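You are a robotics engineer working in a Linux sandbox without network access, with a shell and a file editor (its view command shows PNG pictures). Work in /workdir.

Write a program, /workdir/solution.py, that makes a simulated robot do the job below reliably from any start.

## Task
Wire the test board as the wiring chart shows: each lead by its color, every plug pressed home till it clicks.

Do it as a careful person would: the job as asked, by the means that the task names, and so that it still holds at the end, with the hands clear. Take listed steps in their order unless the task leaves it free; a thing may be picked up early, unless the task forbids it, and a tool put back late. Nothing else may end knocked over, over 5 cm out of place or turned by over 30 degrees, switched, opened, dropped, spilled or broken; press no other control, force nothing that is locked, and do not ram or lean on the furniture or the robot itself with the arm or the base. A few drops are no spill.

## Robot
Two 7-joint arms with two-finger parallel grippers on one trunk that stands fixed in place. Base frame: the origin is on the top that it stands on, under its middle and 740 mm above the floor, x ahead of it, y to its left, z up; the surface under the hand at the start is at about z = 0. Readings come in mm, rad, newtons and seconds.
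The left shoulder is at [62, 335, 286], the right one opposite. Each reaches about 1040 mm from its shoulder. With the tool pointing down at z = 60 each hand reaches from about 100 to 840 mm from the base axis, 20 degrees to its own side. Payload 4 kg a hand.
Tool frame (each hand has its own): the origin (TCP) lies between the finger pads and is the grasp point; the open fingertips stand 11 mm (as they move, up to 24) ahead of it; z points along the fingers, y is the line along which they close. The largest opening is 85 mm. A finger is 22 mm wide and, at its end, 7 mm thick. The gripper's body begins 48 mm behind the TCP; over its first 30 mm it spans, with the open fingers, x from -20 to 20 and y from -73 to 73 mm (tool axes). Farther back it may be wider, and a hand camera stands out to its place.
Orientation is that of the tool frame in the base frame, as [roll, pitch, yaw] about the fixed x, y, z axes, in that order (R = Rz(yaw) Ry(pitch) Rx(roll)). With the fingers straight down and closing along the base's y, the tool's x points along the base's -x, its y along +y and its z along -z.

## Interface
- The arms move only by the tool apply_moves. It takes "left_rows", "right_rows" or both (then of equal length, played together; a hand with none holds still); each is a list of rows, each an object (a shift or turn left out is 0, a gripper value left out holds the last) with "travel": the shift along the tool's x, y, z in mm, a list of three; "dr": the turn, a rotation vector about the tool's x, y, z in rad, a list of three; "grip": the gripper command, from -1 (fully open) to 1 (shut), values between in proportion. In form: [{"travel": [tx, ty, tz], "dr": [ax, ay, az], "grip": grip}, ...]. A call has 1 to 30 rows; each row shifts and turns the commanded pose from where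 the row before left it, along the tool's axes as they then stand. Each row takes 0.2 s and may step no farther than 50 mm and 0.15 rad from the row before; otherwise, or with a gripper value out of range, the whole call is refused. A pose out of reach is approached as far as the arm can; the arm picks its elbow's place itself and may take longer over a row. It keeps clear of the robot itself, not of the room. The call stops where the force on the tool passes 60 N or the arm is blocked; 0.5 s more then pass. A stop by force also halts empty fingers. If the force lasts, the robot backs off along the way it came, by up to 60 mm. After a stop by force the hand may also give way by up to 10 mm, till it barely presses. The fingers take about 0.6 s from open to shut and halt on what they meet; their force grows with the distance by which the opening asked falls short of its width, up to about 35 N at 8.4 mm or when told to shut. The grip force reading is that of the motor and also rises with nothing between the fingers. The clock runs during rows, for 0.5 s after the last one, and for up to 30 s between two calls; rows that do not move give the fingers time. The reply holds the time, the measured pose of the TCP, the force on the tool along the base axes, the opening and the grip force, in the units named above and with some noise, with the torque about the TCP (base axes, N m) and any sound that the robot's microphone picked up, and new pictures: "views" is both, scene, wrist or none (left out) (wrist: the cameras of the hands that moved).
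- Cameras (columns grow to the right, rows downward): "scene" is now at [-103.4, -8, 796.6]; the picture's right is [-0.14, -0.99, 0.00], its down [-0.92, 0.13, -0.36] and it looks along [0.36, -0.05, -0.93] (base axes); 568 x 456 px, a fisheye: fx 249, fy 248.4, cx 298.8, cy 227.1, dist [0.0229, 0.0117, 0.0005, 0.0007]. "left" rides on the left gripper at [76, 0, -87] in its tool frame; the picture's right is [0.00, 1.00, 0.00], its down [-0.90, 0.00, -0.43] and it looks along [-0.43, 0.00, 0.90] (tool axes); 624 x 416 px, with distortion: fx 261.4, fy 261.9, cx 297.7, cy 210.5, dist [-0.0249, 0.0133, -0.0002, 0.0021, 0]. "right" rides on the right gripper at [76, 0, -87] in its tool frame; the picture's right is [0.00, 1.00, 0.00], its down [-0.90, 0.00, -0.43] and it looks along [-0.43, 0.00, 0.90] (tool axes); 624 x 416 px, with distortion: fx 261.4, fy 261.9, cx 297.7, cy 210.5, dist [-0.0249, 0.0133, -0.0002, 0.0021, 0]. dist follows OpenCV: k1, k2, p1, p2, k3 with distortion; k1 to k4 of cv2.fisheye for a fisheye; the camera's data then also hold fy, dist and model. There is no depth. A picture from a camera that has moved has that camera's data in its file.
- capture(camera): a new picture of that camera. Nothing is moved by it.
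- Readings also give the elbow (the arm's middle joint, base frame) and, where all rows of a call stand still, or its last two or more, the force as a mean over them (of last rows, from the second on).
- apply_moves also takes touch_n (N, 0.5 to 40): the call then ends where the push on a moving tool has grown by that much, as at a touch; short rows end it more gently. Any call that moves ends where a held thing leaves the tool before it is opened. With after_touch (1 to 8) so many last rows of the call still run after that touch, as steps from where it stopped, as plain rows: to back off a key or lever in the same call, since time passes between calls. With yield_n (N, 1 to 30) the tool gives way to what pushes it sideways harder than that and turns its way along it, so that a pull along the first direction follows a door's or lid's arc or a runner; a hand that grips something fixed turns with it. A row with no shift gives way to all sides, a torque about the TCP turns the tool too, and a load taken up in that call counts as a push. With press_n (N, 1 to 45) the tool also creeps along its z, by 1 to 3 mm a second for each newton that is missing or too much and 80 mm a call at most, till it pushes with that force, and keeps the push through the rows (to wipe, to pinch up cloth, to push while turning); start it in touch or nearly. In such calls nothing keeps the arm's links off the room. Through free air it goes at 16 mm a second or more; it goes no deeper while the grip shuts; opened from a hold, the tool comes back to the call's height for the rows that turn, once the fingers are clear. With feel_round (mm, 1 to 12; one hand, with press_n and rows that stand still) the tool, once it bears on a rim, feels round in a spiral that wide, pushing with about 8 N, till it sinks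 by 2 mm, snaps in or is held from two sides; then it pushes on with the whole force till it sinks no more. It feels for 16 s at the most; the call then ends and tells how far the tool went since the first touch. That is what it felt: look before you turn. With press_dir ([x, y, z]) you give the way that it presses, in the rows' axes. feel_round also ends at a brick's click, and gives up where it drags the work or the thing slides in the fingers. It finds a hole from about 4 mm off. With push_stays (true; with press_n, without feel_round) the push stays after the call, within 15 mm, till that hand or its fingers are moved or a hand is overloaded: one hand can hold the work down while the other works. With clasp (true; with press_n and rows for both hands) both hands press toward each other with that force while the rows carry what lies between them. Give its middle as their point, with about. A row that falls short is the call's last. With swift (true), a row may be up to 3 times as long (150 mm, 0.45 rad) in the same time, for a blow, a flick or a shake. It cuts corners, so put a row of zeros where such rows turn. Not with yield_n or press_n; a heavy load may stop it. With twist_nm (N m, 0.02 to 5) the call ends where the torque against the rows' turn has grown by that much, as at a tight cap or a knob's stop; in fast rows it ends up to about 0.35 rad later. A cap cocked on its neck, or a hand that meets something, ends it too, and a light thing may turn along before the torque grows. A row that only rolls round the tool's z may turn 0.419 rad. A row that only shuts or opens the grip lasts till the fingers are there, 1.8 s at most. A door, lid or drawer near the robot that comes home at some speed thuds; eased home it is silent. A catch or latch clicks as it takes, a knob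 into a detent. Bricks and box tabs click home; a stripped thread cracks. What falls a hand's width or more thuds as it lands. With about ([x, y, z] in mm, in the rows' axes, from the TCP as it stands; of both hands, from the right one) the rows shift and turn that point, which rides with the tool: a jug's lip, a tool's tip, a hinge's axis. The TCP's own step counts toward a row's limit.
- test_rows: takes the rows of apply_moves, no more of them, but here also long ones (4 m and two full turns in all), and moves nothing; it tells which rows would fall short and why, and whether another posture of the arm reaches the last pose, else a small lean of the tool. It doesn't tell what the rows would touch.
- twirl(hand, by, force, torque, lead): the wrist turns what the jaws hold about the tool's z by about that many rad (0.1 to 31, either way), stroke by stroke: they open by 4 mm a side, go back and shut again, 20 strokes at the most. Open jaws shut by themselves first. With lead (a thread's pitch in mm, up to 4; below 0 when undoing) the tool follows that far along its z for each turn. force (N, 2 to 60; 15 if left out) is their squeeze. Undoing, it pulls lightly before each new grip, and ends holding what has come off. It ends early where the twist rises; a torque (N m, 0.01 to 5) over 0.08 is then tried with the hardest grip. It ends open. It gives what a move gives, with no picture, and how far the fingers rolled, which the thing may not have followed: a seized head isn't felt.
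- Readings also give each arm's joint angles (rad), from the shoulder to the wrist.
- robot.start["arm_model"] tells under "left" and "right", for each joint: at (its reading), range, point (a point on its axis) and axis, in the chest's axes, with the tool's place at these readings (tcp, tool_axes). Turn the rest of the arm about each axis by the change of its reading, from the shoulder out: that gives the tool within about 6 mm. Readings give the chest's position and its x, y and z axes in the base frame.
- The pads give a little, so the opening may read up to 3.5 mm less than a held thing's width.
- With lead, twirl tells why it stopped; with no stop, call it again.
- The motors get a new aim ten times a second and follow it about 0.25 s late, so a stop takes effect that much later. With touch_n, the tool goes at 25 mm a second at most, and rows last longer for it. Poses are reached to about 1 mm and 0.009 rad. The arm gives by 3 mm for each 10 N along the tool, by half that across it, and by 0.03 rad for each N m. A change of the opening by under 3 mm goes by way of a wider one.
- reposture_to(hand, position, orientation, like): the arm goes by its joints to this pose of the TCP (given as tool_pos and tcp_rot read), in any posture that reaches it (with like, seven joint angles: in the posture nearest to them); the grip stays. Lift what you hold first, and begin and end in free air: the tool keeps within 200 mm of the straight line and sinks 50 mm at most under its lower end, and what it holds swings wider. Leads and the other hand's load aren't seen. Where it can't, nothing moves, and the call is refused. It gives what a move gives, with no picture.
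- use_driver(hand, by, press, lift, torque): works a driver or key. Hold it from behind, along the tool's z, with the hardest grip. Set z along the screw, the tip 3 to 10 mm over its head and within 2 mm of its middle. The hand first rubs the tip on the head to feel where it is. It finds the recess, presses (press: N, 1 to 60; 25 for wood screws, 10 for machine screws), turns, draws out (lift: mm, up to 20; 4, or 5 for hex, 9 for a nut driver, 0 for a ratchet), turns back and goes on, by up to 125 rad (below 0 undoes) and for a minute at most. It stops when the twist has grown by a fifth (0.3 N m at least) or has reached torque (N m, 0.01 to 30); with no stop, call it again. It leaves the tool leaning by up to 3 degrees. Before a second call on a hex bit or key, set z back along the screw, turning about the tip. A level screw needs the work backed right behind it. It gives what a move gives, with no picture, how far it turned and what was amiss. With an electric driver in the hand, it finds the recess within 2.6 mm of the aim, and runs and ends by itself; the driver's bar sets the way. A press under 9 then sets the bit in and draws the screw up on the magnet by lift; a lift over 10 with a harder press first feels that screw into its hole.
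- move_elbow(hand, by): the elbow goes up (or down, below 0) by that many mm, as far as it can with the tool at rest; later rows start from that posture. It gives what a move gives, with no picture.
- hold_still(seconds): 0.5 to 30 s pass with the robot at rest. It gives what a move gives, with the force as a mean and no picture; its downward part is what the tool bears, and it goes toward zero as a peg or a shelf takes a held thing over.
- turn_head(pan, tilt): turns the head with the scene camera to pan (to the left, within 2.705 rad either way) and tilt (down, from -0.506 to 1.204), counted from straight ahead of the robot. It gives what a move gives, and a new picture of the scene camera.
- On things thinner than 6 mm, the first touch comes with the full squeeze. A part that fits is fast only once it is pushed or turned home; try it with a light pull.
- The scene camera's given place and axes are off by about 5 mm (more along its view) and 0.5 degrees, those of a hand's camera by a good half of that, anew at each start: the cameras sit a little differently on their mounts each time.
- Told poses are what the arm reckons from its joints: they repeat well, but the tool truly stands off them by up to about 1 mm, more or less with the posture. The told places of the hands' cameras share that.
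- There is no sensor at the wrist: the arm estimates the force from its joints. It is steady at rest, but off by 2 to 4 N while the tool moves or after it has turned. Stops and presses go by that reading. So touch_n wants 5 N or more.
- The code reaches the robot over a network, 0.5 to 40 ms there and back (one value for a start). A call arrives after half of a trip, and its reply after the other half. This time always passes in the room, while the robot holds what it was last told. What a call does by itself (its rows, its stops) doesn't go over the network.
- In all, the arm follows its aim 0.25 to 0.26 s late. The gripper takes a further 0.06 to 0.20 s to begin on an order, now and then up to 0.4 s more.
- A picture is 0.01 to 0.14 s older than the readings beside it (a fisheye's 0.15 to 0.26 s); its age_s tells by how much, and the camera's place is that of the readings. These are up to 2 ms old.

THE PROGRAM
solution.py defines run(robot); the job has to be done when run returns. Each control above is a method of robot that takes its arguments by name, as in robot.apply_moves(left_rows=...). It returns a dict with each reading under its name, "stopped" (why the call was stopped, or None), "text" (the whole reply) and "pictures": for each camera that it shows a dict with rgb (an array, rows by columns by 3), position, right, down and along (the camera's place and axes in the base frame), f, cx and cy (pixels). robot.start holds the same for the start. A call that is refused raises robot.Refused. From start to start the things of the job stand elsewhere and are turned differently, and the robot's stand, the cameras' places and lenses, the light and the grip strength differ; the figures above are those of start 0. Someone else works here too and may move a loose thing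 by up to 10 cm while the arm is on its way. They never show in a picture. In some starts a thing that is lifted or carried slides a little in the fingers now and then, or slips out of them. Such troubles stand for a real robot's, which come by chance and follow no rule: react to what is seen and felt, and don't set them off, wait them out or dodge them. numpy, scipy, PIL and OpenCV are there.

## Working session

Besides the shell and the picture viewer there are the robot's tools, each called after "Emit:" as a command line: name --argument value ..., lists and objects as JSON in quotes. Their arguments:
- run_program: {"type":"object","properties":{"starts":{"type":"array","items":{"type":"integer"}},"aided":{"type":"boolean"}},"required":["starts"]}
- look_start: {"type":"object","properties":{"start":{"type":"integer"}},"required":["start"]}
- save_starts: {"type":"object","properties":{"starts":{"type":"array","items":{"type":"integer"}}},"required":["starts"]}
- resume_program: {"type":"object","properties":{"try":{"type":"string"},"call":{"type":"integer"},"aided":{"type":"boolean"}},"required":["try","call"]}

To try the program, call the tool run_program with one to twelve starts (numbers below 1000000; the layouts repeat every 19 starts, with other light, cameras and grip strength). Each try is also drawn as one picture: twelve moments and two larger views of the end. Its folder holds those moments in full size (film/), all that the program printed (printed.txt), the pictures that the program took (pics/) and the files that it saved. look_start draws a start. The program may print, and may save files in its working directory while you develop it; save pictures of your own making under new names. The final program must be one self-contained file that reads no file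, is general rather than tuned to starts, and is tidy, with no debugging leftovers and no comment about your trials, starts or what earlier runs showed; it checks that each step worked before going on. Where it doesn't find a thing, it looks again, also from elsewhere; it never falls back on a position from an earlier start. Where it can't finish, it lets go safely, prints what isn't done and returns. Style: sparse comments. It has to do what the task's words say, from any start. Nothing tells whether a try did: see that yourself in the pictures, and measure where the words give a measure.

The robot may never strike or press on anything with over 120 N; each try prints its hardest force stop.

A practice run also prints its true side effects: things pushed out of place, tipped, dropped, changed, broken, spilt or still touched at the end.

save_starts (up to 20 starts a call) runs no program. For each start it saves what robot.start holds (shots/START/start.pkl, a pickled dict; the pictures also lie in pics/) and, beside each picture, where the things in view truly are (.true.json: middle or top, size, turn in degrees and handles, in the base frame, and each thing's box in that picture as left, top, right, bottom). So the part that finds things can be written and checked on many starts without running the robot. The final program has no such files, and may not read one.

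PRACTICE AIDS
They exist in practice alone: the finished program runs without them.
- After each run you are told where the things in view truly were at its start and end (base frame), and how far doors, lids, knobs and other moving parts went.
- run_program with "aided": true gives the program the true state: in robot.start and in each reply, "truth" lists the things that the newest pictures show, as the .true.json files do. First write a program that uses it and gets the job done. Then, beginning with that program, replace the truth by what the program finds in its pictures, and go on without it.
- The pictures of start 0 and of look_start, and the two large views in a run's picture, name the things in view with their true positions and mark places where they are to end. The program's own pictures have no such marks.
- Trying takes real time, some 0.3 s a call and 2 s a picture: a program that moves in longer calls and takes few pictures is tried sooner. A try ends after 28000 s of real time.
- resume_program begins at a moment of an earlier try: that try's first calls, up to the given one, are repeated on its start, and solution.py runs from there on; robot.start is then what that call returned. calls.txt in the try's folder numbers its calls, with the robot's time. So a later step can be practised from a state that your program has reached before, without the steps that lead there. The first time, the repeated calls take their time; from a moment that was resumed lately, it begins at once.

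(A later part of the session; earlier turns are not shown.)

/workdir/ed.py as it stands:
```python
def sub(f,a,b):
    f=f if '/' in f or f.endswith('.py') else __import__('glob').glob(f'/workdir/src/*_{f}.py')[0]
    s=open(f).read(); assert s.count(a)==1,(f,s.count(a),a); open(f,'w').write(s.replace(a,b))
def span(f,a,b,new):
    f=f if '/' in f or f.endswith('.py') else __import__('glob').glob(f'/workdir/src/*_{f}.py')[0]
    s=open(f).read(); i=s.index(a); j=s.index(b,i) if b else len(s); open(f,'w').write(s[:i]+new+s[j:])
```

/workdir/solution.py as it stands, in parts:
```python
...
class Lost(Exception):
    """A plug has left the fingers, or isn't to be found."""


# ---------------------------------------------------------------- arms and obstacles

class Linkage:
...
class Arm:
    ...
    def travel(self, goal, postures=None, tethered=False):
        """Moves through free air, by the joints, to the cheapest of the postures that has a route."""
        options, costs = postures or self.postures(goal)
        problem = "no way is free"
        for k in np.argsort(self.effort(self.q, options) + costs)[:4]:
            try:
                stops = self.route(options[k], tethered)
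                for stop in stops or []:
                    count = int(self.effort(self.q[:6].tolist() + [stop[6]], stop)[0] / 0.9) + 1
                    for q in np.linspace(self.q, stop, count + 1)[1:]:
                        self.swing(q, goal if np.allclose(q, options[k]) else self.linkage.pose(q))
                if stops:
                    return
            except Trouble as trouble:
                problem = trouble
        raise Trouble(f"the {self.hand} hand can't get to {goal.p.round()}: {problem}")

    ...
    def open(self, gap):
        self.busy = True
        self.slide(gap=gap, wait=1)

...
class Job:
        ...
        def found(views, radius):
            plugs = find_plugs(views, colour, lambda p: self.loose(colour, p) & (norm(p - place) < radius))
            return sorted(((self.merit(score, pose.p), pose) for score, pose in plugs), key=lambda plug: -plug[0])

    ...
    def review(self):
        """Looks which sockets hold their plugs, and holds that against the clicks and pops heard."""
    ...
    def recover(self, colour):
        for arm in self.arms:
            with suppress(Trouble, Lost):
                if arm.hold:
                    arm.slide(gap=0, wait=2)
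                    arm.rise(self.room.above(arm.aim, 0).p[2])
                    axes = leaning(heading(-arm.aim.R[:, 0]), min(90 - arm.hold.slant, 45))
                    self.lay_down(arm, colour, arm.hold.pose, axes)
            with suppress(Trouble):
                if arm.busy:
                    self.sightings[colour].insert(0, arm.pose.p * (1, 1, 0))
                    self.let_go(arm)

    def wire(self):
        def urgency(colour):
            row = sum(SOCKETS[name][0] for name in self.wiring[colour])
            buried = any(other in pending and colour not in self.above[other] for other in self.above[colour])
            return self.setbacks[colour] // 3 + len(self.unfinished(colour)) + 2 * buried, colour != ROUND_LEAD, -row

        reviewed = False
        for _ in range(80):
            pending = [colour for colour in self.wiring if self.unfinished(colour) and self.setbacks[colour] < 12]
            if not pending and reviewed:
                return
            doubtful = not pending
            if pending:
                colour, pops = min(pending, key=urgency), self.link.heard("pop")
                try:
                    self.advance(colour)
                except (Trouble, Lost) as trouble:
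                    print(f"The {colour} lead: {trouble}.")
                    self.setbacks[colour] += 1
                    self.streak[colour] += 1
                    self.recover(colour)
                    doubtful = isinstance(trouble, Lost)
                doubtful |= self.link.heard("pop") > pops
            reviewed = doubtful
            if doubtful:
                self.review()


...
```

View /workdir/v/a.png

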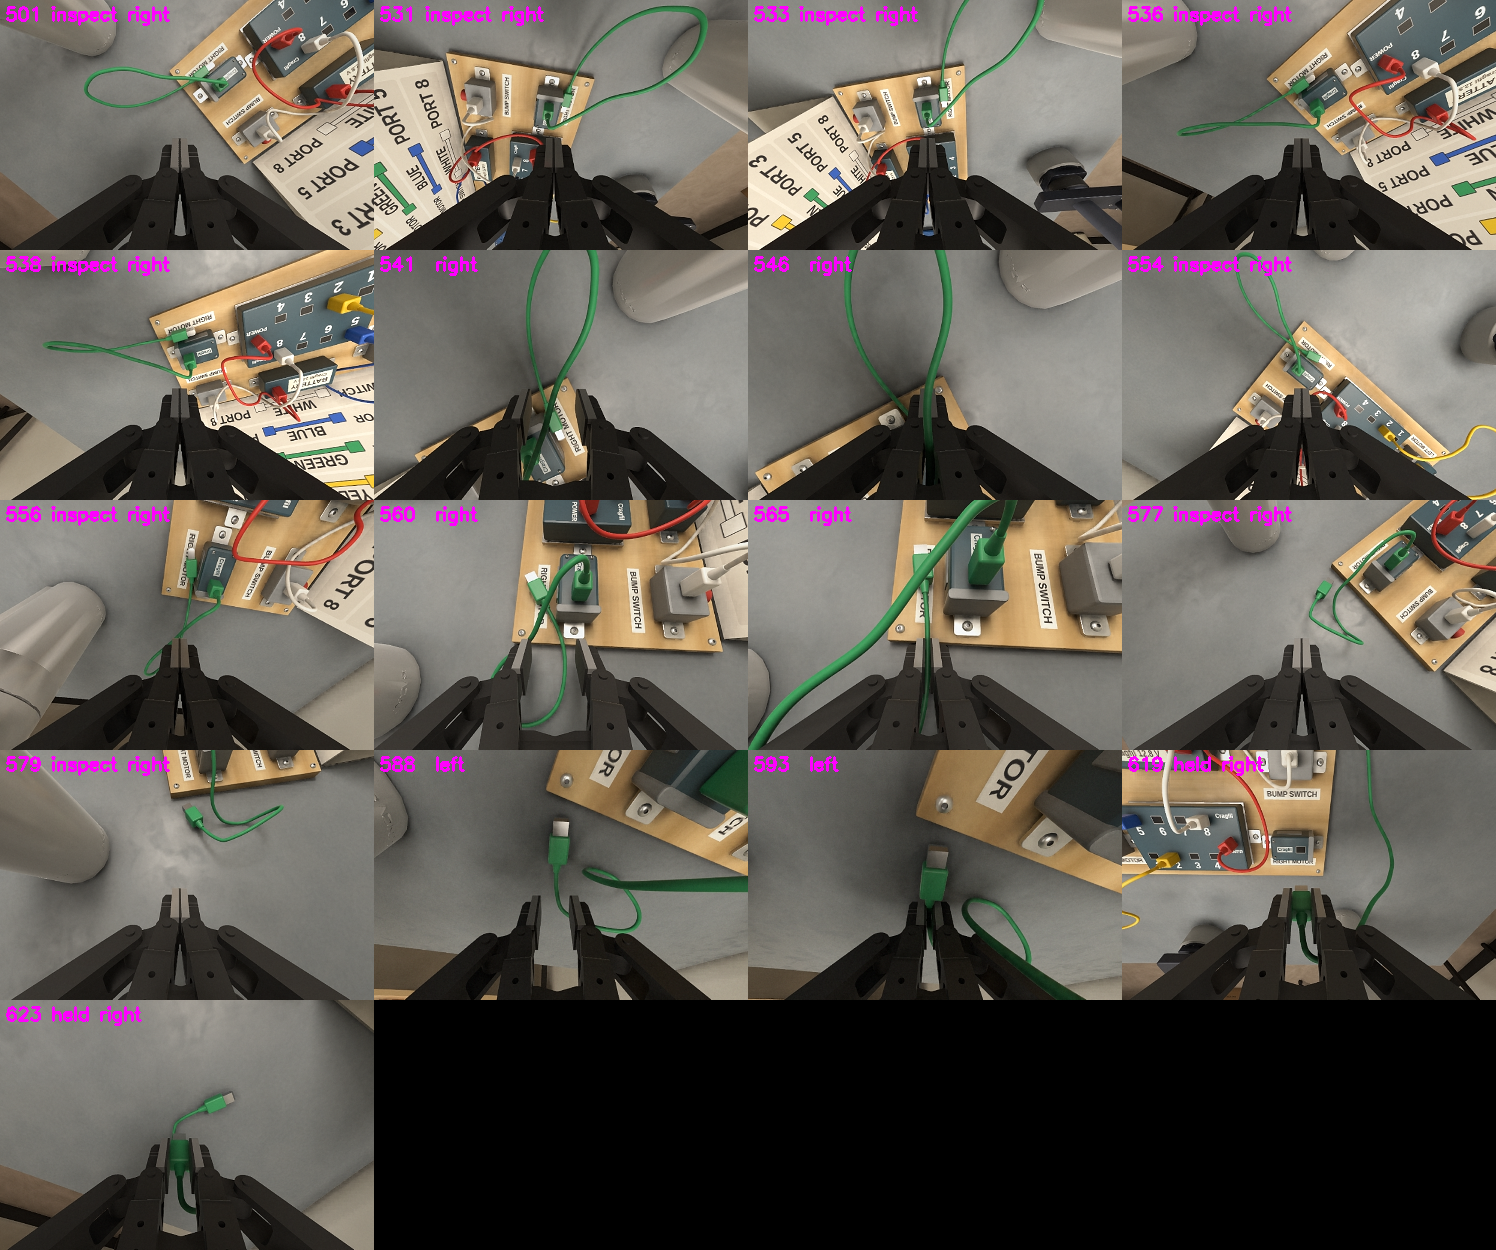

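```bash
cd /workdir && cat src/b_kin.py src/c_cam.py
```

```text
# ---------------------------------------------------------------- arms and obstacles

class Linkage:
    """Kinematics of one arm, for many postures at once. Joint angles are in rad."""

    def __init__(self, start, hand):
        model = start["arm_model"][hand]
        chest = Pose(start["chest position"], np.array(start["chest axes"]).T)
        self.side = SIDE[hand]
        self.low, self.high = np.array(model["range"]).T
        self.points = chest(model["point"] + [model["tcp"]])
        self.axes = unit(np.array(model["axis"]) @ chest.R.T)
        self.tool = Rotation.from_matrix(chest.R @ np.array(model["tool_axes"]).T).as_matrix()
        self.points, self.axes, self.tool = (a[0] for a in self.forward(-np.array([model["at"]])))
        self.shoulder = np.r_[self.points[0, :2], self.points[1, 2]]
        self.upper, self.fore, self.hand = np.diff(self.points[[1, 3, 5, 7], 2])
        self.signs = np.sign(self.axes[:, 1] + self.axes[:, 2])

    def forward(self, q):
        R = np.broadcast_to(np.eye(3), (len(q), 3, 3))
        points, axes = [np.broadcast_to(self.points[0], (len(q), 3))], []
        for j in range(7):
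            axes.append(R @ self.axes[j])
            R = R @ spin(q[:, j, None] * self.axes[j])
            points.append(points[-1] + R @ (self.points[j + 1] - self.points[j]))
        return np.stack(points, 1), np.stack(axes, 1), R @ self.tool

    def pose(self, q):
        points, _, R = self.forward(np.array([q], float))
        return Pose(points[0, 7], R[0])

    def postures(self, pose, swivels):
        """Joint angles for a pose, with the elbow swung outward from the top by each swivel, and which of them exist."""
        reach = pose.p - self.hand * pose.R[:, 2] - self.shoulder
        far, along = norm(reach), unit(reach)
        if not 245 < far < self.upper + self.fore - 8:
            return np.zeros((len(swivels), 7)), np.zeros(len(swivels), bool)
        ahead = (self.upper ** 2 - self.fore ** 2 + far ** 2) / (2 * far)
        out = turn(along, -self.side * np.asarray(swivels, float)) @ unit(Z - along[2] * along)
        elbow = ahead * along + np.sqrt(self.upper ** 2 - ahead ** 2) * out

        def aim(frame, direction):
            d = np.einsum("nij,ni->nj", frame, np.broadcast_to(direction, elbow.shape))
            a, b = np.arctan2(d[:, 1], d[:, 0]), np.arccos(np.clip(d[:, 2], -1, 1))
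            return [a, b], frame @ turn(Z, np.degrees(a)) @ turn(Y, np.degrees(b))

        q, frame = [], np.broadcast_to(np.eye(3), (len(swivels), 3, 3))
        for direction in (unit(elbow), unit(reach - elbow), pose.R[:, 2]):
            pair, frame = aim(frame, direction)
            q += pair
        rest = frame.transpose(0, 2, 1) @ pose.R @ self.tool.T
        q = np.stack(q + [np.arctan2(rest[:, 1, 0], rest[:, 0, 0])], 1) * self.signs
        for _ in range(4):
            points, axes, R = self.forward(q)
            miss = np.c_[(pose.p - points[:, 7]) / 300, rotvec(pose.R @ R.transpose(0, 2, 1))]
            J = np.concatenate([np.cross(axes, points[:, 7:] - points[:, :7]) / 300, axes], 2)
            q = q + (J @ np.linalg.solve(J.transpose(0, 2, 1) @ J + 1e-4 * np.eye(6), miss[..., None]))[..., 0]
        q = (q + np.pi) % (2 * np.pi) - np.pi
        return q, norm(miss) < 0.003

    def slack(self, q):
        return np.minimum(q - self.low, self.high - q).min(-1)

    def spheres(self, q):
        """Centres along the upper arm, the forearm and the wrist."""
        points = self.forward(q)[0]
        share = np.linspace(0, 1, 7)[1:, None]
        return np.concatenate([points[:, None, a] + share * (points[:, None, b] - points[:, None, a])
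                               for a, b in ((1, 3), (3, 5))], 1)


def box_distance(points, pose, half):
    d = np.abs(pose.local(points)) - half
    return norm(np.maximum(d, 0)) + np.minimum(d.max(-1), 0)


def rod_distance(points, a, b):
    a, b = np.asarray(a, float), np.asarray(b, float)
    share = np.clip((points - a) @ (b - a) / ((b - a) @ (b - a)), 0, 1)
    return norm(points - a - share[..., None] * (b - a))


def box_skin(low, high, step):
    grid = np.stack(np.meshgrid(*[np.linspace(a, b, int(np.ceil((b - a) / step)) + 1) for a, b in zip(low, high)]), -1)
    grid = grid.reshape(-1, 3)
    return grid[((grid == low) | (grid == high)).any(1)]


def finger_reach(gap):
    return np.sqrt(57.0 ** 2 - (gap / 2 - 5) ** 2) - 32.7


def hand_boxes(gap):
    """Opposite corners of the fingertips (the first two boxes), the linkage and the housing, in the tool frame."""
    tip, half = finger_reach(gap), gap / 2
    one = np.array([[[-11, half, tip - 24], [11, half + 8, tip]],
                    [[-11, half, tip - 38], [11, half + 14, tip - 24]],
                    [[-14, half - gap / 8, tip - 62], [14, half + 32, tip - 38]],
                    [[-20, 0, -98], [20, max(66, half + 32), min(tip - 62, -44)]]], float)
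    both = np.stack([one, np.sort(one * [1, -1, 1], axis=1)], 1).reshape(-1, 2, 3)
    return np.r_[both, [[[-55, -22, -123], [-30, 22, -81]]]]


def finger_points(gap):
    return np.concatenate([box_skin(*box, 4) for box in hand_boxes(gap)[:2]])


def hand_spheres(gap):
    """The hand behind its fingertips, the cameras and the wrist, as centres and radii in the tool frame."""
    skin = np.concatenate([box_skin(*box, 16) for box in hand_boxes(gap)[2:]])
    balls = [(0, 0, z, 46) for z in range(-130, -290, -26)] + [(0, 0, -309, 64), (82, 0, -99, 24), (55, 0, -113, 8)]
    balls = np.array(balls + [(52, y, z, 28) for y in (-28, 0, 28) for z in (-165, -190)], float)
    return np.r_[skin, balls[:, :3]], np.r_[np.zeros(len(skin)), balls[:, 3]]


def housing_distance(points):
    return np.min([box_distance(points, Pose((*middle, 0)), (size[0] / 2, size[1] / 2, top))
                   for middle, size, top in HOUSINGS], 0)


def trunk_distance(points):
    return np.min([rod_distance(points, (-5, 0, 100), (-110, 0, 790)) - 26, norm(points - (-110, 0, 810)) - 80,
                   box_distance(points, Pose((-25, 0, 95)), (108, 30, 12)),
                   rod_distance(points, (0, 0, -20), (0, 0, 20)) - 66]
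                  + [rod_distance(points, a, b) - radius for a, b, radius in PILLARS], 0)


class Room:
    """The obstacles seen so far."""
    TALL, LOW = 265.0, 40.0
    CELL, CORNER, CELLS = 4.0, np.array([-100.0, -900.0]), (250, 450)

    def __init__(self):
        self.board = self.chart = None
        self.tall = self.low = np.full(self.CELLS, 1e3)
        self.seated = {}

    @classmethod
    def grid(cls, z=0.0):
        i, j = np.indices(cls.CELLS)
        return np.stack([cls.CORNER[0] + cls.CELL * i, cls.CORNER[1] + cls.CELL * j, np.full(i.shape, z)], -1)

    @classmethod
    def plan_distance(cls, plan, height, points):
        where = np.moveaxis((points[..., :2] - cls.CORNER) / cls.CELL, -1, 0)
        aside, above = ndimage.map_coordinates(plan, where, order=1, mode="nearest"), points[..., 2] - height
        return np.where((aside > 0) & (above > 0), np.hypot(aside, above), np.maximum(aside, above))

    def clutter_distance(self, points):
        return self.plan_distance(self.low, self.LOW, points)

    def socket(self, name):
        return self.board(SOCKETS[name])

    def board_distance(self, points):
        local = self.board.local(points)
        return np.minimum(housing_distance(local), box_distance(points, self.board, BOARD_SIZE * (0.5, 0.5, 1)))

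    def chart_distance(self, points):
        local = self.chart.local(points)
        x, y, z = np.moveaxis(local, -1, 0)
        return np.max([abs(y) - CHART_SIZE[0] / 2, -local @ turn(Y, CHART_LEAN)[:, 0], z - self.TALL, x - CHART_FOOT], 0)

    def distance(self, points):
        """To the nearest thing that stands on the table or behind it."""
        if self.board is None:
            return points[..., 2] - self.TALL
        wall = self.chart.p[0] + CHART_FOOT - points[..., 0]
        near = [wall, self.board_distance(points), self.chart_distance(points) - 4, self.plan_distance(self.tall, self.TALL, points)]
        for name in self.seated:
            near.append(box_distance(points, Pose(self.socket(name), self.board.R), (BODY[2], BODY[1], 2 * BODY[0])))
            near.append(rod_distance(points, self.socket(name), self.socket(name) + 38 * Z) - 3)
        return np.min(near, 0)

    def ceiling(self, points):
        """The height up to which leads may lie or arch at these places."""
        heights = [np.full(points.shape[:-1], 45.0)]
        if self.board is not None:
            heights.append(70 - np.maximum(self.board_distance(points * (1, 1, 0)), 0))
        for name in self.seated:
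            heights.append(np.interp(norm((points - self.socket(name))[..., :2]), (110, 240), (135, 45)))
        return np.max(heights, 0)

    def headroom(self, points):
        return points[..., 2] - self.ceiling(points)

    def above(self, pose, rise):
        """A pose over this one at which the hand and a held plug are clear of the leads."""
        return pose.shifted(max(rise, 46 - self.headroom(pose.p)) * Z)


# ---------------------------------------------------------------- pictures

class View:
    """A picture with its camera. The mount's error is a shift and a turn in the camera's axes."""

    def __init__(self, picture, gains=np.ones(3), mount=np.zeros(6)):
        axes = np.array([picture["right"], picture["down"], picture["along"]], float).T
        self.told = Pose(picture["position"], Rotation.from_matrix(axes).as_matrix())
        self.pose = self.told.nudged(mount)
        raw = np.asarray(picture["rgb"], np.float32)
        rgb = raw * np.float32(gains)
        unclipped = 3 * rgb.max(2, keepdims=True) - 2 * rgb.mean(2, keepdims=True)  # a guess for overexposed channels
        rgb += ramp(raw, 243, 253) * (unclipped - rgb)
        self.rgb = cv2.GaussianBlur(np.minimum(rgb, 255), (0, 0), 0.6)
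        self.focal = np.array([picture["f"], picture.get("fy", picture["f"])], float)
        self.centre = np.array([picture["cx"], picture["cy"]], float)
        self.dist = np.array(picture.get("dist", np.zeros(5)), float)
        self.fisheye = picture.get("model") == "fisheye"
        self.open = np.ones(self.rgb.shape[:2], np.float32)

    def project(self, points):
        local, d = self.pose.local(points), self.dist
        x, y = np.moveaxis(np.clip(local[..., :2] / np.maximum(local[..., 2:], 1.0), -8, 8), -1, 0)
        r2 = x * x + y * y + 1e-12
        if self.fisheye:
            t = np.arctan(np.sqrt(r2))
            k = t * np.polyval([*d[::-1], 1], t * t) / np.sqrt(r2)
            return np.stack([x * k, y * k], -1) * self.focal + self.centre
        k = np.polyval([d[4], d[1], d[0], 1], np.minimum(r2, 3.0))
        u = x * k + 2 * d[2] * x * y + d[3] * (r2 + 2 * x * x)
        v = y * k + 2 * d[3] * x * y + d[2] * (r2 + 2 * y * y)
        return np.stack([u, v], -1) * self.focal + self.centre

    def rays(self, pixels):
        pixels = np.asarray(pixels, float)
        K = np.array([[self.focal[0], 0, self.centre[0]], [0, self.focal[1], self.centre[1]], [0, 0, 1]])
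        flat = (cv2.fisheye if self.fisheye else cv2).undistortPoints(pixels.reshape(-1, 1, 2), K, self.dist)[:, 0]
        return unit(np.c_[flat, np.ones(len(flat))] @ self.pose.R.T).reshape(*pixels.shape[:-1], 3)

    def at_height(self, pixels, z):
        rays = self.rays(pixels)
        return self.pose.p + rays * (z - self.pose.p[2]) / np.minimum(rays[..., 2:], -1e-3)

    def scale(self, point):
        """Pixels for each mm at a point."""
        return self.focal[0] / max(self.pose.local(point)[2], 1.0)

    def colours(self, points):
        return sample(self.rgb, self.project(points))

    def sees(self, points):
        return sample(self.open, self.project(points)) > 0.99

    def hide(self, points, rim=2):
        """Marks the pixels that the hull of these points covers."""
        points = points[self.pose.local(points)[:, 2] > 5]
        if len(points) > 2:
            hull = cv2.convexHull(np.int32(np.round(self.project(points))))
            cv2.fillConvexPoly(self.open, hull, 0)
            cv2.polylines(self.open, [hull], True, 0, max(1, 2 * rim))

    def hide_rod(self, a, b, radius):
        ball = radius * unit(box_skin((-1, -1, -1), (1, 1, 1), 0.7))
        stops = np.linspace(a, b, 5)
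        for start, end in zip(stops, stops[1:]):
            if self.pose.local((start + end) / 2)[2] > radius:
                self.hide(np.r_[start + ball, end + ball])


def sample(image, pixels):
    flat = np.float32(pixels).reshape(-1, 2)
    padded = np.resize(flat, (len(flat) // 512 + 1, 512, 2))
    values = cv2.remap(image, padded, None, cv2.INTER_LINEAR).reshape(-1, *image.shape[2:])
    return values[:len(flat)].reshape((*np.shape(pixels)[:-1], *image.shape[2:]))


def ramp(values, zero, one):
    return np.clip((values - zero) / (one - zero), 0, 1).astype(np.float32)


def disc(radius):
    r = int(radius)
    return np.uint8(np.hypot(*np.mgrid[-r:r + 1, -r:r + 1]) <= radius)


def white_balance(picture):
    """Gains for a camera's channels that make the table look grey."""
    view, spots = View(picture), Room.grid()[::2, ::2].reshape(-1, 3)
    rgb = view.colours(spots[(abs(spots[:, :2] - (300, -50)) < (220, 480)).all(1) & view.sees(spots)])
    shades = np.log(rgb[rgb.mean(1) > 0.6 * np.median(rgb)] + 1)
    warmth = shades[:, 0] - shades[:, 2]
    shades = shades[warmth <= np.percentile(warmth, 60)]
    table = np.exp(np.median(shades[:, 1]) + np.clip(np.median(shades - shades[:, 1:2], 0), -0.3, 0.3))
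    return max(table.min(), 110) / table


def wood(rgb):
    r, g, b = np.moveaxis(np.log(rgb + 8), -1, 0)
    return ramp(r - b, 0.15, 0.33) * ramp(g - b, 0.1, 0.22) * ramp(r - g, -0.08, -0.02)


def find_board(view, yaws=range(-60, 60)):
    """The board's rough pose, by matching its bare wood."""
    grid = Room.grid(BOARD_SIZE[2])
    plan = np.float32((wood(view.colours(grid)) - 0.4) * view.sees(grid))
    patch = np.stack([*np.mgrid[-66:67, -66:67] * Room.CELL, np.zeros((133, 133))], -1)
    best = (0.0, None)
    for yaw in yaws:
        local = (patch @ turn(Z, yaw))[..., :2]
        beyond = (abs(local) - BOARD_SIZE[:2] / 2).max(-1)
        shape = np.float32(2.0 * (beyond < 0) - (beyond < 20))
        for middle, size, _ in HOUSINGS:
            shape[(abs(local - middle) < np.array(size) / 2).all(-1)] = -1
        _, score, _, (j, i) = cv2.minMaxLoc(cv2.filter2D(plan, -1, shape / abs(shape).sum()))
        if score > best[0]:
            best = score, Pose(grid[i, j] * (1, 1, 0), turn(Z, yaw))
    return best[1] if best[0] > 0.11 else None
```

```bash
cd /workdir && cat src/d_board.py src/d_chart.py
```

```text
def outline(middle, size, z, step, margin):
    """Points round a level rectangle, and the outward direction at each."""
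    points, outward = [], []
    for normal in (X, Y, -X, -Y):
        along = np.cross(Z, normal)
        half, out = abs(along[:2]) @ size / 2 - margin, abs(normal[:2]) @ size / 2
        for s in np.linspace(-half, half, int(2 * half / step) + 2):
            points.append((*middle, z) + out * normal + s * along)
            outward.append(normal)
    return np.array(points), np.array(outward)


def find_steps(view, image, points, tangents, outward, span, signed=True, masked=True):
    """Where the image falls most steeply near each point of an edge: pixels, their outward normals, how clear each is."""
    pixels = view.project(points)
    normals = unit(view.project(points + tangents) - pixels)[:, ::-1] * (1, -1)
    normals *= np.sign(((view.project(points + outward) - pixels) * normals).sum(1))[:, None]
    offsets = np.arange(-span - 1.25, span + 1.3, 0.25)
    lines = pixels[:, None] + offsets[:, None] * normals[:, None]
    profile = sample(image, lines)
    fall = profile[:, :-8] - profile[:, 8:]
    fall = fall if signed else abs(fall)
    k = np.clip(fall.argmax(1), 1, fall.shape[1] - 2)
    before, peak, after = (fall[np.arange(len(k)), k + d] for d in (-1, 0, 1))
    offset = offsets[k + 4] + 0.125 * np.clip((before - after) / np.minimum(before + after - 2 * peak, -1e-6), -2, 2)
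    seen = (sample(view.open, lines).min(1) >= 0.99 * masked) & (peak >= np.maximum(before, after))
    return pixels + offset[:, None] * normals, normals, peak * seen


def board_steps(view, board, span):
    """Edges of the board as seen in one view: points in the board's frame, pixels and normals."""
    eye = board.local(view.pose.p)
    shade = np.log(view.rgb.mean(2) + 25)
    warmth = (view.rgb[..., 0] - view.rgb[..., 2]) / 60
    rim, outward = outline((0, 0), BOARD_SIZE[:2], BOARD_SIZE[2], 12, 8)
    rim[((eye - rim) * outward).sum(1) > 0, 2] = 0
    groups = [(warmth, rim, outward, True)]
    groups += [(-warmth, *outline(middle, LABEL_SIZE, BOARD_SIZE[2], 9, 3), True) for middle in LABELS]
    if span < 4:
        groups += [(shade, *outline(at[:2], SOCKET_MOUTH, at[2], 2.5, 2.5), False)
                   for name, at in SOCKETS.items() if name not in ROUND_SOCKETS]
    found = []
    for image, points, outward, signed in groups:
        pixels, normals, clear = find_steps(view, image, board(points), np.cross(Z, outward) @ board.R.T,
                                            outward @ board.R.T, span, signed)
        sight = points[:, None] + unit(eye - points)[:, None] * np.arange(6, 70, 5)[:, None]
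        keep = (clear > 0.1) & (housing_distance(sight).min(1) > 2)
        found.append((points[keep], pixels[keep], normals[keep]))
    return [np.concatenate(part) for part in zip(*found)]


def finger_steps(view, tool, gap, span):
    """Edges of the hand's own fingertips: points in the base frame, pixels and normals."""
    edges = [((-11, side * gap / 2, z), Z, -side * Y) for side in (1, -1) for z in (6, 12, 18)]
    edges += [((8.5, side * (gap / 2 + y), finger_reach(gap)), Y, Z) for side in (1, -1) for y in (1.5, 3.5, 5.5)]
    points, tangents, outward = np.moveaxis(np.array(edges), 1, 0) @ tool.R.T
    darkness = -np.log(view.rgb.mean(2) + 25)
    pixels, normals, clear = find_steps(view, darkness, tool.p + points, tangents, outward, span, masked=False)
    return [part[clear > 0.3] for part in (tool.p + points, pixels, 3 * normals)]


def rough_steps(view, board):
    """The like of board_steps, from a match of the whole board, which needs no close first guess."""
    found = find_board(view, heading(board.R[:, 0]) + np.arange(-10, 11))
    points = np.repeat(list(SOCKETS.values()), 2, 0) * (1, 1, 0) + BOARD_SIZE * Z
    seen = view.sees((found or board)(points)) & bool(found)
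    return points[seen], view.project((found or board)(points))[seen], np.tile(np.eye(2), (len(SOCKETS), 1))[seen]


def calibrate(views, tools, gap, board):
    """The board's pose and the error of a hand camera's mount, from several of its views,
    and how many edge points fit in the worst of them."""
    def apply(state):
        for view in views:
            view.pose = view.told.nudged(state[:6])
        return board.nudged([*state[6:9], 0, 0, state[9]])

    def misses(state):
        frames = apply(state), Pose((0, 0, 0))
        return [((view.project(frame(points)) - pixels) * normals).sum(1)
                for view, found in zip(views, steps) for frame, (points, pixels, normals) in zip(frames, found)]

    spread = np.array([4, 4, 5, 0.01, 0.01, 0.01, 30, 30, 0.3, 0.1])
    state, steps = np.zeros(10), [[rough_steps(view, board)] for view in views]
    for span in (None, 12, 8, 5, 3, 2, 2):
        if span:
            pose = apply(state)
            steps = [(board_steps(view, pose, span), finger_steps(view, tool, gap, max(span, 5))) for view, tool in zip(views, tools)]
        state = least_squares(lambda state: np.concatenate(misses(state) + [state / spread]), state,
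                              loss="soft_l1", f_scale=(span or 12) / 4, x_scale=spread).x
    return apply(state), state[:6], min((abs(miss) < 1).sum() for miss in misses(state)[::2])


def oddities(view, room):
    """Pixels that are much brighter than the table, and pixels that differ from it in any way."""
    shades = np.log(cv2.blur(view.rgb, (3, 3)) + 20)
    rows, columns = np.indices(view.open.shape) / 300 - 0.9
    terms = np.stack([rows ** i * columns ** j for i in range(3) for j in range(3 - i)], -1).astype(np.float32)
    spots = Room.grid()[::3, ::3].reshape(-1, 3)
    spots = spots[(abs(room.board.local(spots)[:, :2] + (60, 0)) < (260, 560)).all(1)]
    pixels = view.project(spots[view.sees(spots) & (room.distance(spots) > 25)])
    seen, at = sample(shades, pixels), sample(terms, pixels)
    table = np.ptp(seen, axis=1) < 0.25
    if table.sum() < 100:
        return np.ones((2, *view.open.shape), np.float32)
    level = np.median(seen[table], 0)
    slope = np.zeros((terms.shape[2], 3))
    for _ in range(4):
        off = seen - level - at @ slope
        table = (np.ptp(off, axis=1) < 0.1) & (abs(off[:, 0]) < 0.3)
        slope = np.linalg.solve(at[table].T @ at[table] + 0.02 * len(at) * np.eye(len(slope)), at[table].T @ (seen - level)[table])
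    off = shades - level - terms @ slope
    bright = (off[..., 0] > np.where(view.rgb[..., 0] > 245, 0.1, 0.25)) & (np.ptp(off, axis=2) < 0.3)
    return np.float32([bright, bright | (np.ptp(off, axis=2) > 0.11) | (off[..., 0] < -0.35)])


def map_obstacles(views, room):
    """Enters the tall sheets and the low things that most views agree on; cables are too thin to count."""
    def footprint(kind, z, gaps, width):
        grid = Room.grid(z)
        odd = [cv2.morphologyEx(sample(mask[kind], view.project(grid)), cv2.MORPH_CLOSE, disc(gaps))
               for view, mask in zip(views, masks)]
        seen = np.array([view.sees(grid) for view in views])
        taken = ((odd * seen).sum(0) > 0.72 * seen.sum(0)) & (room.distance(Room.grid()) > 14)
        taken = cv2.dilate(cv2.erode(np.uint8(taken), disc(width)), disc(1.4 * width))
        return np.minimum(cv2.distanceTransform(1 - taken, cv2.DIST_L2, 5), 1e3) * Room.CELL - Room.CELL / 2

    masks = [oddities(view, room) for view in views]
    room.tall, room.low = footprint(0, 0, 6, 11), footprint(1, 20, 1, 3.5)


# ---------------------------------------------------------------- the chart

def chart_face(chart):
    return chart @ Pose((0, 0, 0), turn(Y, CHART_LEAN))


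def chart_border(step):
    points, outward = outline((CHART_SIZE[1] / 2, 0), CHART_SIZE[::-1], 0, step, 15)
    return points[:, ::-1], outward[:, ::-1]


def find_chart(view, board):
    """The chart's pose behind the board: a bright sheet with coloured bars down its middle."""
    border, outward = chart_border(70)
    bars = np.array([(0, y, z) for y in np.linspace(*CHART_ICON, 3) for z in CHART_ROWS])
    points = np.r_[border - 9 * outward, border + 9 * outward, bars]
    light = np.log(view.rgb[..., 2] + 8)
    vivid = np.ptp(view.rgb, axis=2) / (view.rgb.max(2) + 8)
    places = board(np.stack([*np.mgrid[90:330:6, -320:321:8], np.zeros((40, 81))], -1)).reshape(-1, 3)
    best = (0.0, None)
    for yaw in np.arange(-28, 29, 4):
        R = board.R @ turn(Z, yaw)
        pixels = view.project(places[:, None] + chart_face(Pose((0, 0, 0), R))(points))
        inner, outer, centre = np.split(pixels, [len(border), 2 * len(border)], 1)
        scores = np.clip(sample(light, inner) - sample(light, outer), -0.3, 0.3).mean(1) * sample(vivid, centre).mean(1)
        if scores.max() > best[0]:
            best = scores.max(), Pose(places[scores.argmax()], R)
    return fit_chart(view, best[1], (4, 2)) if best[0] > 0.025 else None


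def fit_chart(view, chart, spans):
    def misses(state):
        face = chart_face(chart.nudged([*state[:2], 0, 0, 0, state[2] / 200]))
        return np.r_[((view.project(face(border)) - pixels) * normals).sum(1)[clear > 0.06], state / 10]

    border, outward = chart_border(10)
    blank = cv2.morphologyEx(np.log(view.rgb[..., 2] + 60), cv2.MORPH_CLOSE, disc(1 + 6 * view.scale(chart.p)))
    for span in spans:
        face = chart_face(chart)
        pixels, normals, clear = find_steps(view, blank, face(border), np.cross(X, outward) @ face.R.T, outward @ face.R.T, span)
        state = least_squares(misses, np.zeros(3), loss="soft_l1").x
        chart = chart.nudged([*state[:2], 0, 0, 0, state[2] / 200])
    return chart


def trimmed(ink):
    rows, columns = (np.flatnonzero(ink.max(axis) > 0.45 * ink.max()) for axis in (1, 0))
    return ink[rows[0]:rows[-1] + 1, columns[0]:columns[-1] + 1]


def likeness(ink, text):
    """How well a patch of ink matches a text."""
    page = Image.new("L", (700, 90))
    ImageDraw.Draw(page).text((8, 4), text, 255, ImageFont.load_default(60), stroke_width=2)
    printed, padded, best = trimmed(np.float32(page)), np.pad(ink, 8), 0.0
    for shrink in (0, 2, 4):
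        shape = np.pad(cv2.resize(printed, np.maximum(np.array(ink.shape[::-1]) - shrink, 1), interpolation=cv2.INTER_AREA), 5)
        for blur in (1.0, 2.0, 3.0):
            match = cv2.matchTemplate(padded, cv2.GaussianBlur(shape, (0, 0), blur), cv2.TM_CCOEFF_NORMED)
            best = max(best, match.max())
    return best


def chart_scores(view, chart):
    """For each row in view, how like each colour, each device and each port it looks."""
    def patch(left, right, top, bottom):
        z, y = np.mgrid[top:bottom:-0.4, left:right:-0.4]
        points = chart_face(chart)(np.stack([0 * y, y, z], -1))
        return view.colours(points) if view.sees(points).all() else None

    def ink(rgb):
        grey = rgb.mean(2)
        return trimmed(np.maximum(0.95 - grey / cv2.dilate(cv2.blur(grey, (5, 5)), np.ones((61, 61))), 1e-3))

    colours, devices, ports = (np.zeros((len(CHART_ROWS), len(names))) for names in (COLOURS, DEVICES, PORTS))
    for k, z in enumerate(CHART_ROWS):
        icon = patch(CHART_ICON[1] + 22, CHART_ICON[1] - 22, z + 14, z - 22)
        device, port = patch(202, 55, z + 24, z - 10), patch(-97, -202, z + 24, z - 10)
        if icon is not None:
            paper = np.percentile(icon, 75, axis=(0, 1))
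            tint = np.median(icon[25:45, 45:65], axis=(0, 1)) * 200 / paper
            colours[k] = [hue_match(tint, colour) if colour != "white" else 1 - np.ptp(tint) / 80 for colour in COLOURS]
        if device is not None:
            devices[k] = [likeness(ink(device), name) for name in DEVICES]
        if port is not None:
            word = ink(port)
            last = trimmed(word[:, -int(0.9 * len(word)):])
            numbered = max(likeness(word, name) for name in ("PORT 1", "PORT 8"))
            ports[k] = [likeness(last, name[-1]) + (likeness(word, name) if name == "POWER" else numbered) for name in PORTS]
    return colours, devices, ports


def read_chart(scores):
    """The two sockets of each colour, and by how much the least sure word beats its next best reading."""
    words, margins = [], []
    for table, names in zip(zip(*scores), (COLOURS, DEVICES, PORTS)):
        table = np.sum(table, 0)
        rows, picks = linear_sum_assignment(-table)
        words.append([names[k] for k in picks])
        margins += [table[row, k] - np.delete(table[row], k).max() for row, k in zip(rows, picks)]
    return {colour: (device, port) for colour, device, port in zip(*words)}, min(margins)
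```

```bash
cd /workdir && python3 - <<'E'
from ed import *
sub('head','''    """A plug has left the fingers, or isn't to be found."""
''','''    """A plug has left the fingers, or isn't to be found."""


FAULTS = (Trouble, Lost, ValueError, IndexError, cv2.error)  # the last three: nothing usable in a picture
''')
sub('job',"except (Trouble, Lost) as trouble:","except FAULTS as trouble:")
sub('job',"with suppress(Trouble, Lost):","with suppress(*FAULTS):")
sub('job',"""            if doubtful:
                self.review()""","""            if doubtful:
                with suppress(*FAULTS):
                    self.review()""")
sub('job',"""    except Trouble as trouble:
        print(f"Stopped""","""    except FAULTS as trouble:
        print(f"Stopped""")
E
cat > final.py <<'E'
import ast,glob,re
src=''.join(open(f).read() for f in sorted(glob.glob('/workdir/src/*.py')))
lines=src.split('\n')
for n in ast.walk(ast.parse(src)):
    if isinstance(n,ast.Expr) and isinstance(n.value,ast.Call) and getattr(n.value.func,'id','')=='debug':
        assert n.lineno==n.end_lineno
        a=n.value.args
        lines[n.lineno-1]=' '*n.col_offset+ast.get_source_segment(src,a[-1]) if a[0].value=='push' else None
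out='\n'.join(l for l in lines if l is not None)
tree=ast.parse(out); assert 'debug' not in out and 'truth' not in out
open('/workdir/solution.py','w').write(out)
import collections
words=collections.Counter(re.findall(r'[A-Za-z_]\w*',out))
for n in ast.walk(tree):
    name=n.name if isinstance(n,(ast.FunctionDef,ast.ClassDef)) else n.id if isinstance(n,ast.Name) else n.attr if isinstance(n,ast.Attribute) and isinstance(n.ctx,ast.Store) else (n.asname or n.name) if isinstance(n,ast.alias) else None
    if name and words[name]==1 and name not in dir(__builtins__) and not name.startswith('__') and name!='run': print('once:',name)
    if isinstance(n,ast.FunctionDef):
        loads={m.id for m in ast.walk(n) if isinstance(m,ast.Name) and isinstance(m.ctx,ast.Load)}
        stores={m.id for m in ast.walk(n) if isinstance(m,ast.Name) and isinstance(m.ctx,ast.Store)}|{a.arg for a in n.args.args}
        if stores-loads-{'_','self'}: print('unused in',n.name,stores-loads-{'_','self'})
print(len(out.split('\n')),'lines; longest',max(map(len,out.split('\n'))))
E
python3 final.py && python3 -c "import solution"; grep -n '#' solution.py | cut -c1-170
```

```text
once: cKDTree
1932 lines; longest 141
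17:PILLARS = [((60, y, 0), (60, y, 286), 55) for y in (-330, 330)]  # the arms' feet: two ends and a radius
19:# The board's parts, from its middle: x away from the robot, y to the left, z above the table.
31:HOUSINGS = [  # middle, size, height of the top; the last one is the bump switch with its button
36:# The chart, from the middle of its lower edge: y to the left, z up its face.
42:# A plug's frame: the origin in the middle of its body, x toward its tip, y across its width.
52:SHUT = 1.5  # the opening of an idle hand, so that no cable gets between its fingers
121:FAULTS = (Trouble, Lost, ValueError, IndexError, cv2.error)  # the last three: nothing usable in a picture
124:# ---------------------------------------------------------------- arms and obstacles
315:# ---------------------------------------------------------------- pictures
326:        unclipped = 3 * rgb.max(2, keepdims=True) - 2 * rgb.mean(2, keepdims=True)  # a guess for overexposed channels
565:# ---------------------------------------------------------------- the chart
668:# ---------------------------------------------------------------- plugs
916:# ---------------------------------------------------------------- moving
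948:        self.rest = self.rods()  # where this arm waits while the other one moves
950:        self.hold = self.tether = None  # the plug in the fingers, and where the other end of its lead is
951:        self.busy = False  # from opening the fingers for a lead until they have let go of it
1213:# ---------------------------------------------------------------- planning a plug's way
1399:# ---------------------------------------------------------------- the job
1409:        self.streak = dict.fromkeys(COLOURS, 0)  # setbacks since a lead's last click
1410:        self.seats = {}  # the hand's yaw and the kind of grip with which a plug went into each socket
1411:        self.proud = set()  # sockets in which a plug stands without being home
1412:        self.above = {colour: set() for colour in COLOURS}  # leads seen to lie on each lead
1413:        self.misses, self.pinches = [], []  # where grasps failed, and where leads were towed from
```

```bash
cd /workdir && sed -i '/cKDTree/d' src/a_head.py && python3 final.py && python3 -c "import solution" && cp solution.py v/final030.py
```

```text
1931 lines; longest 141
```

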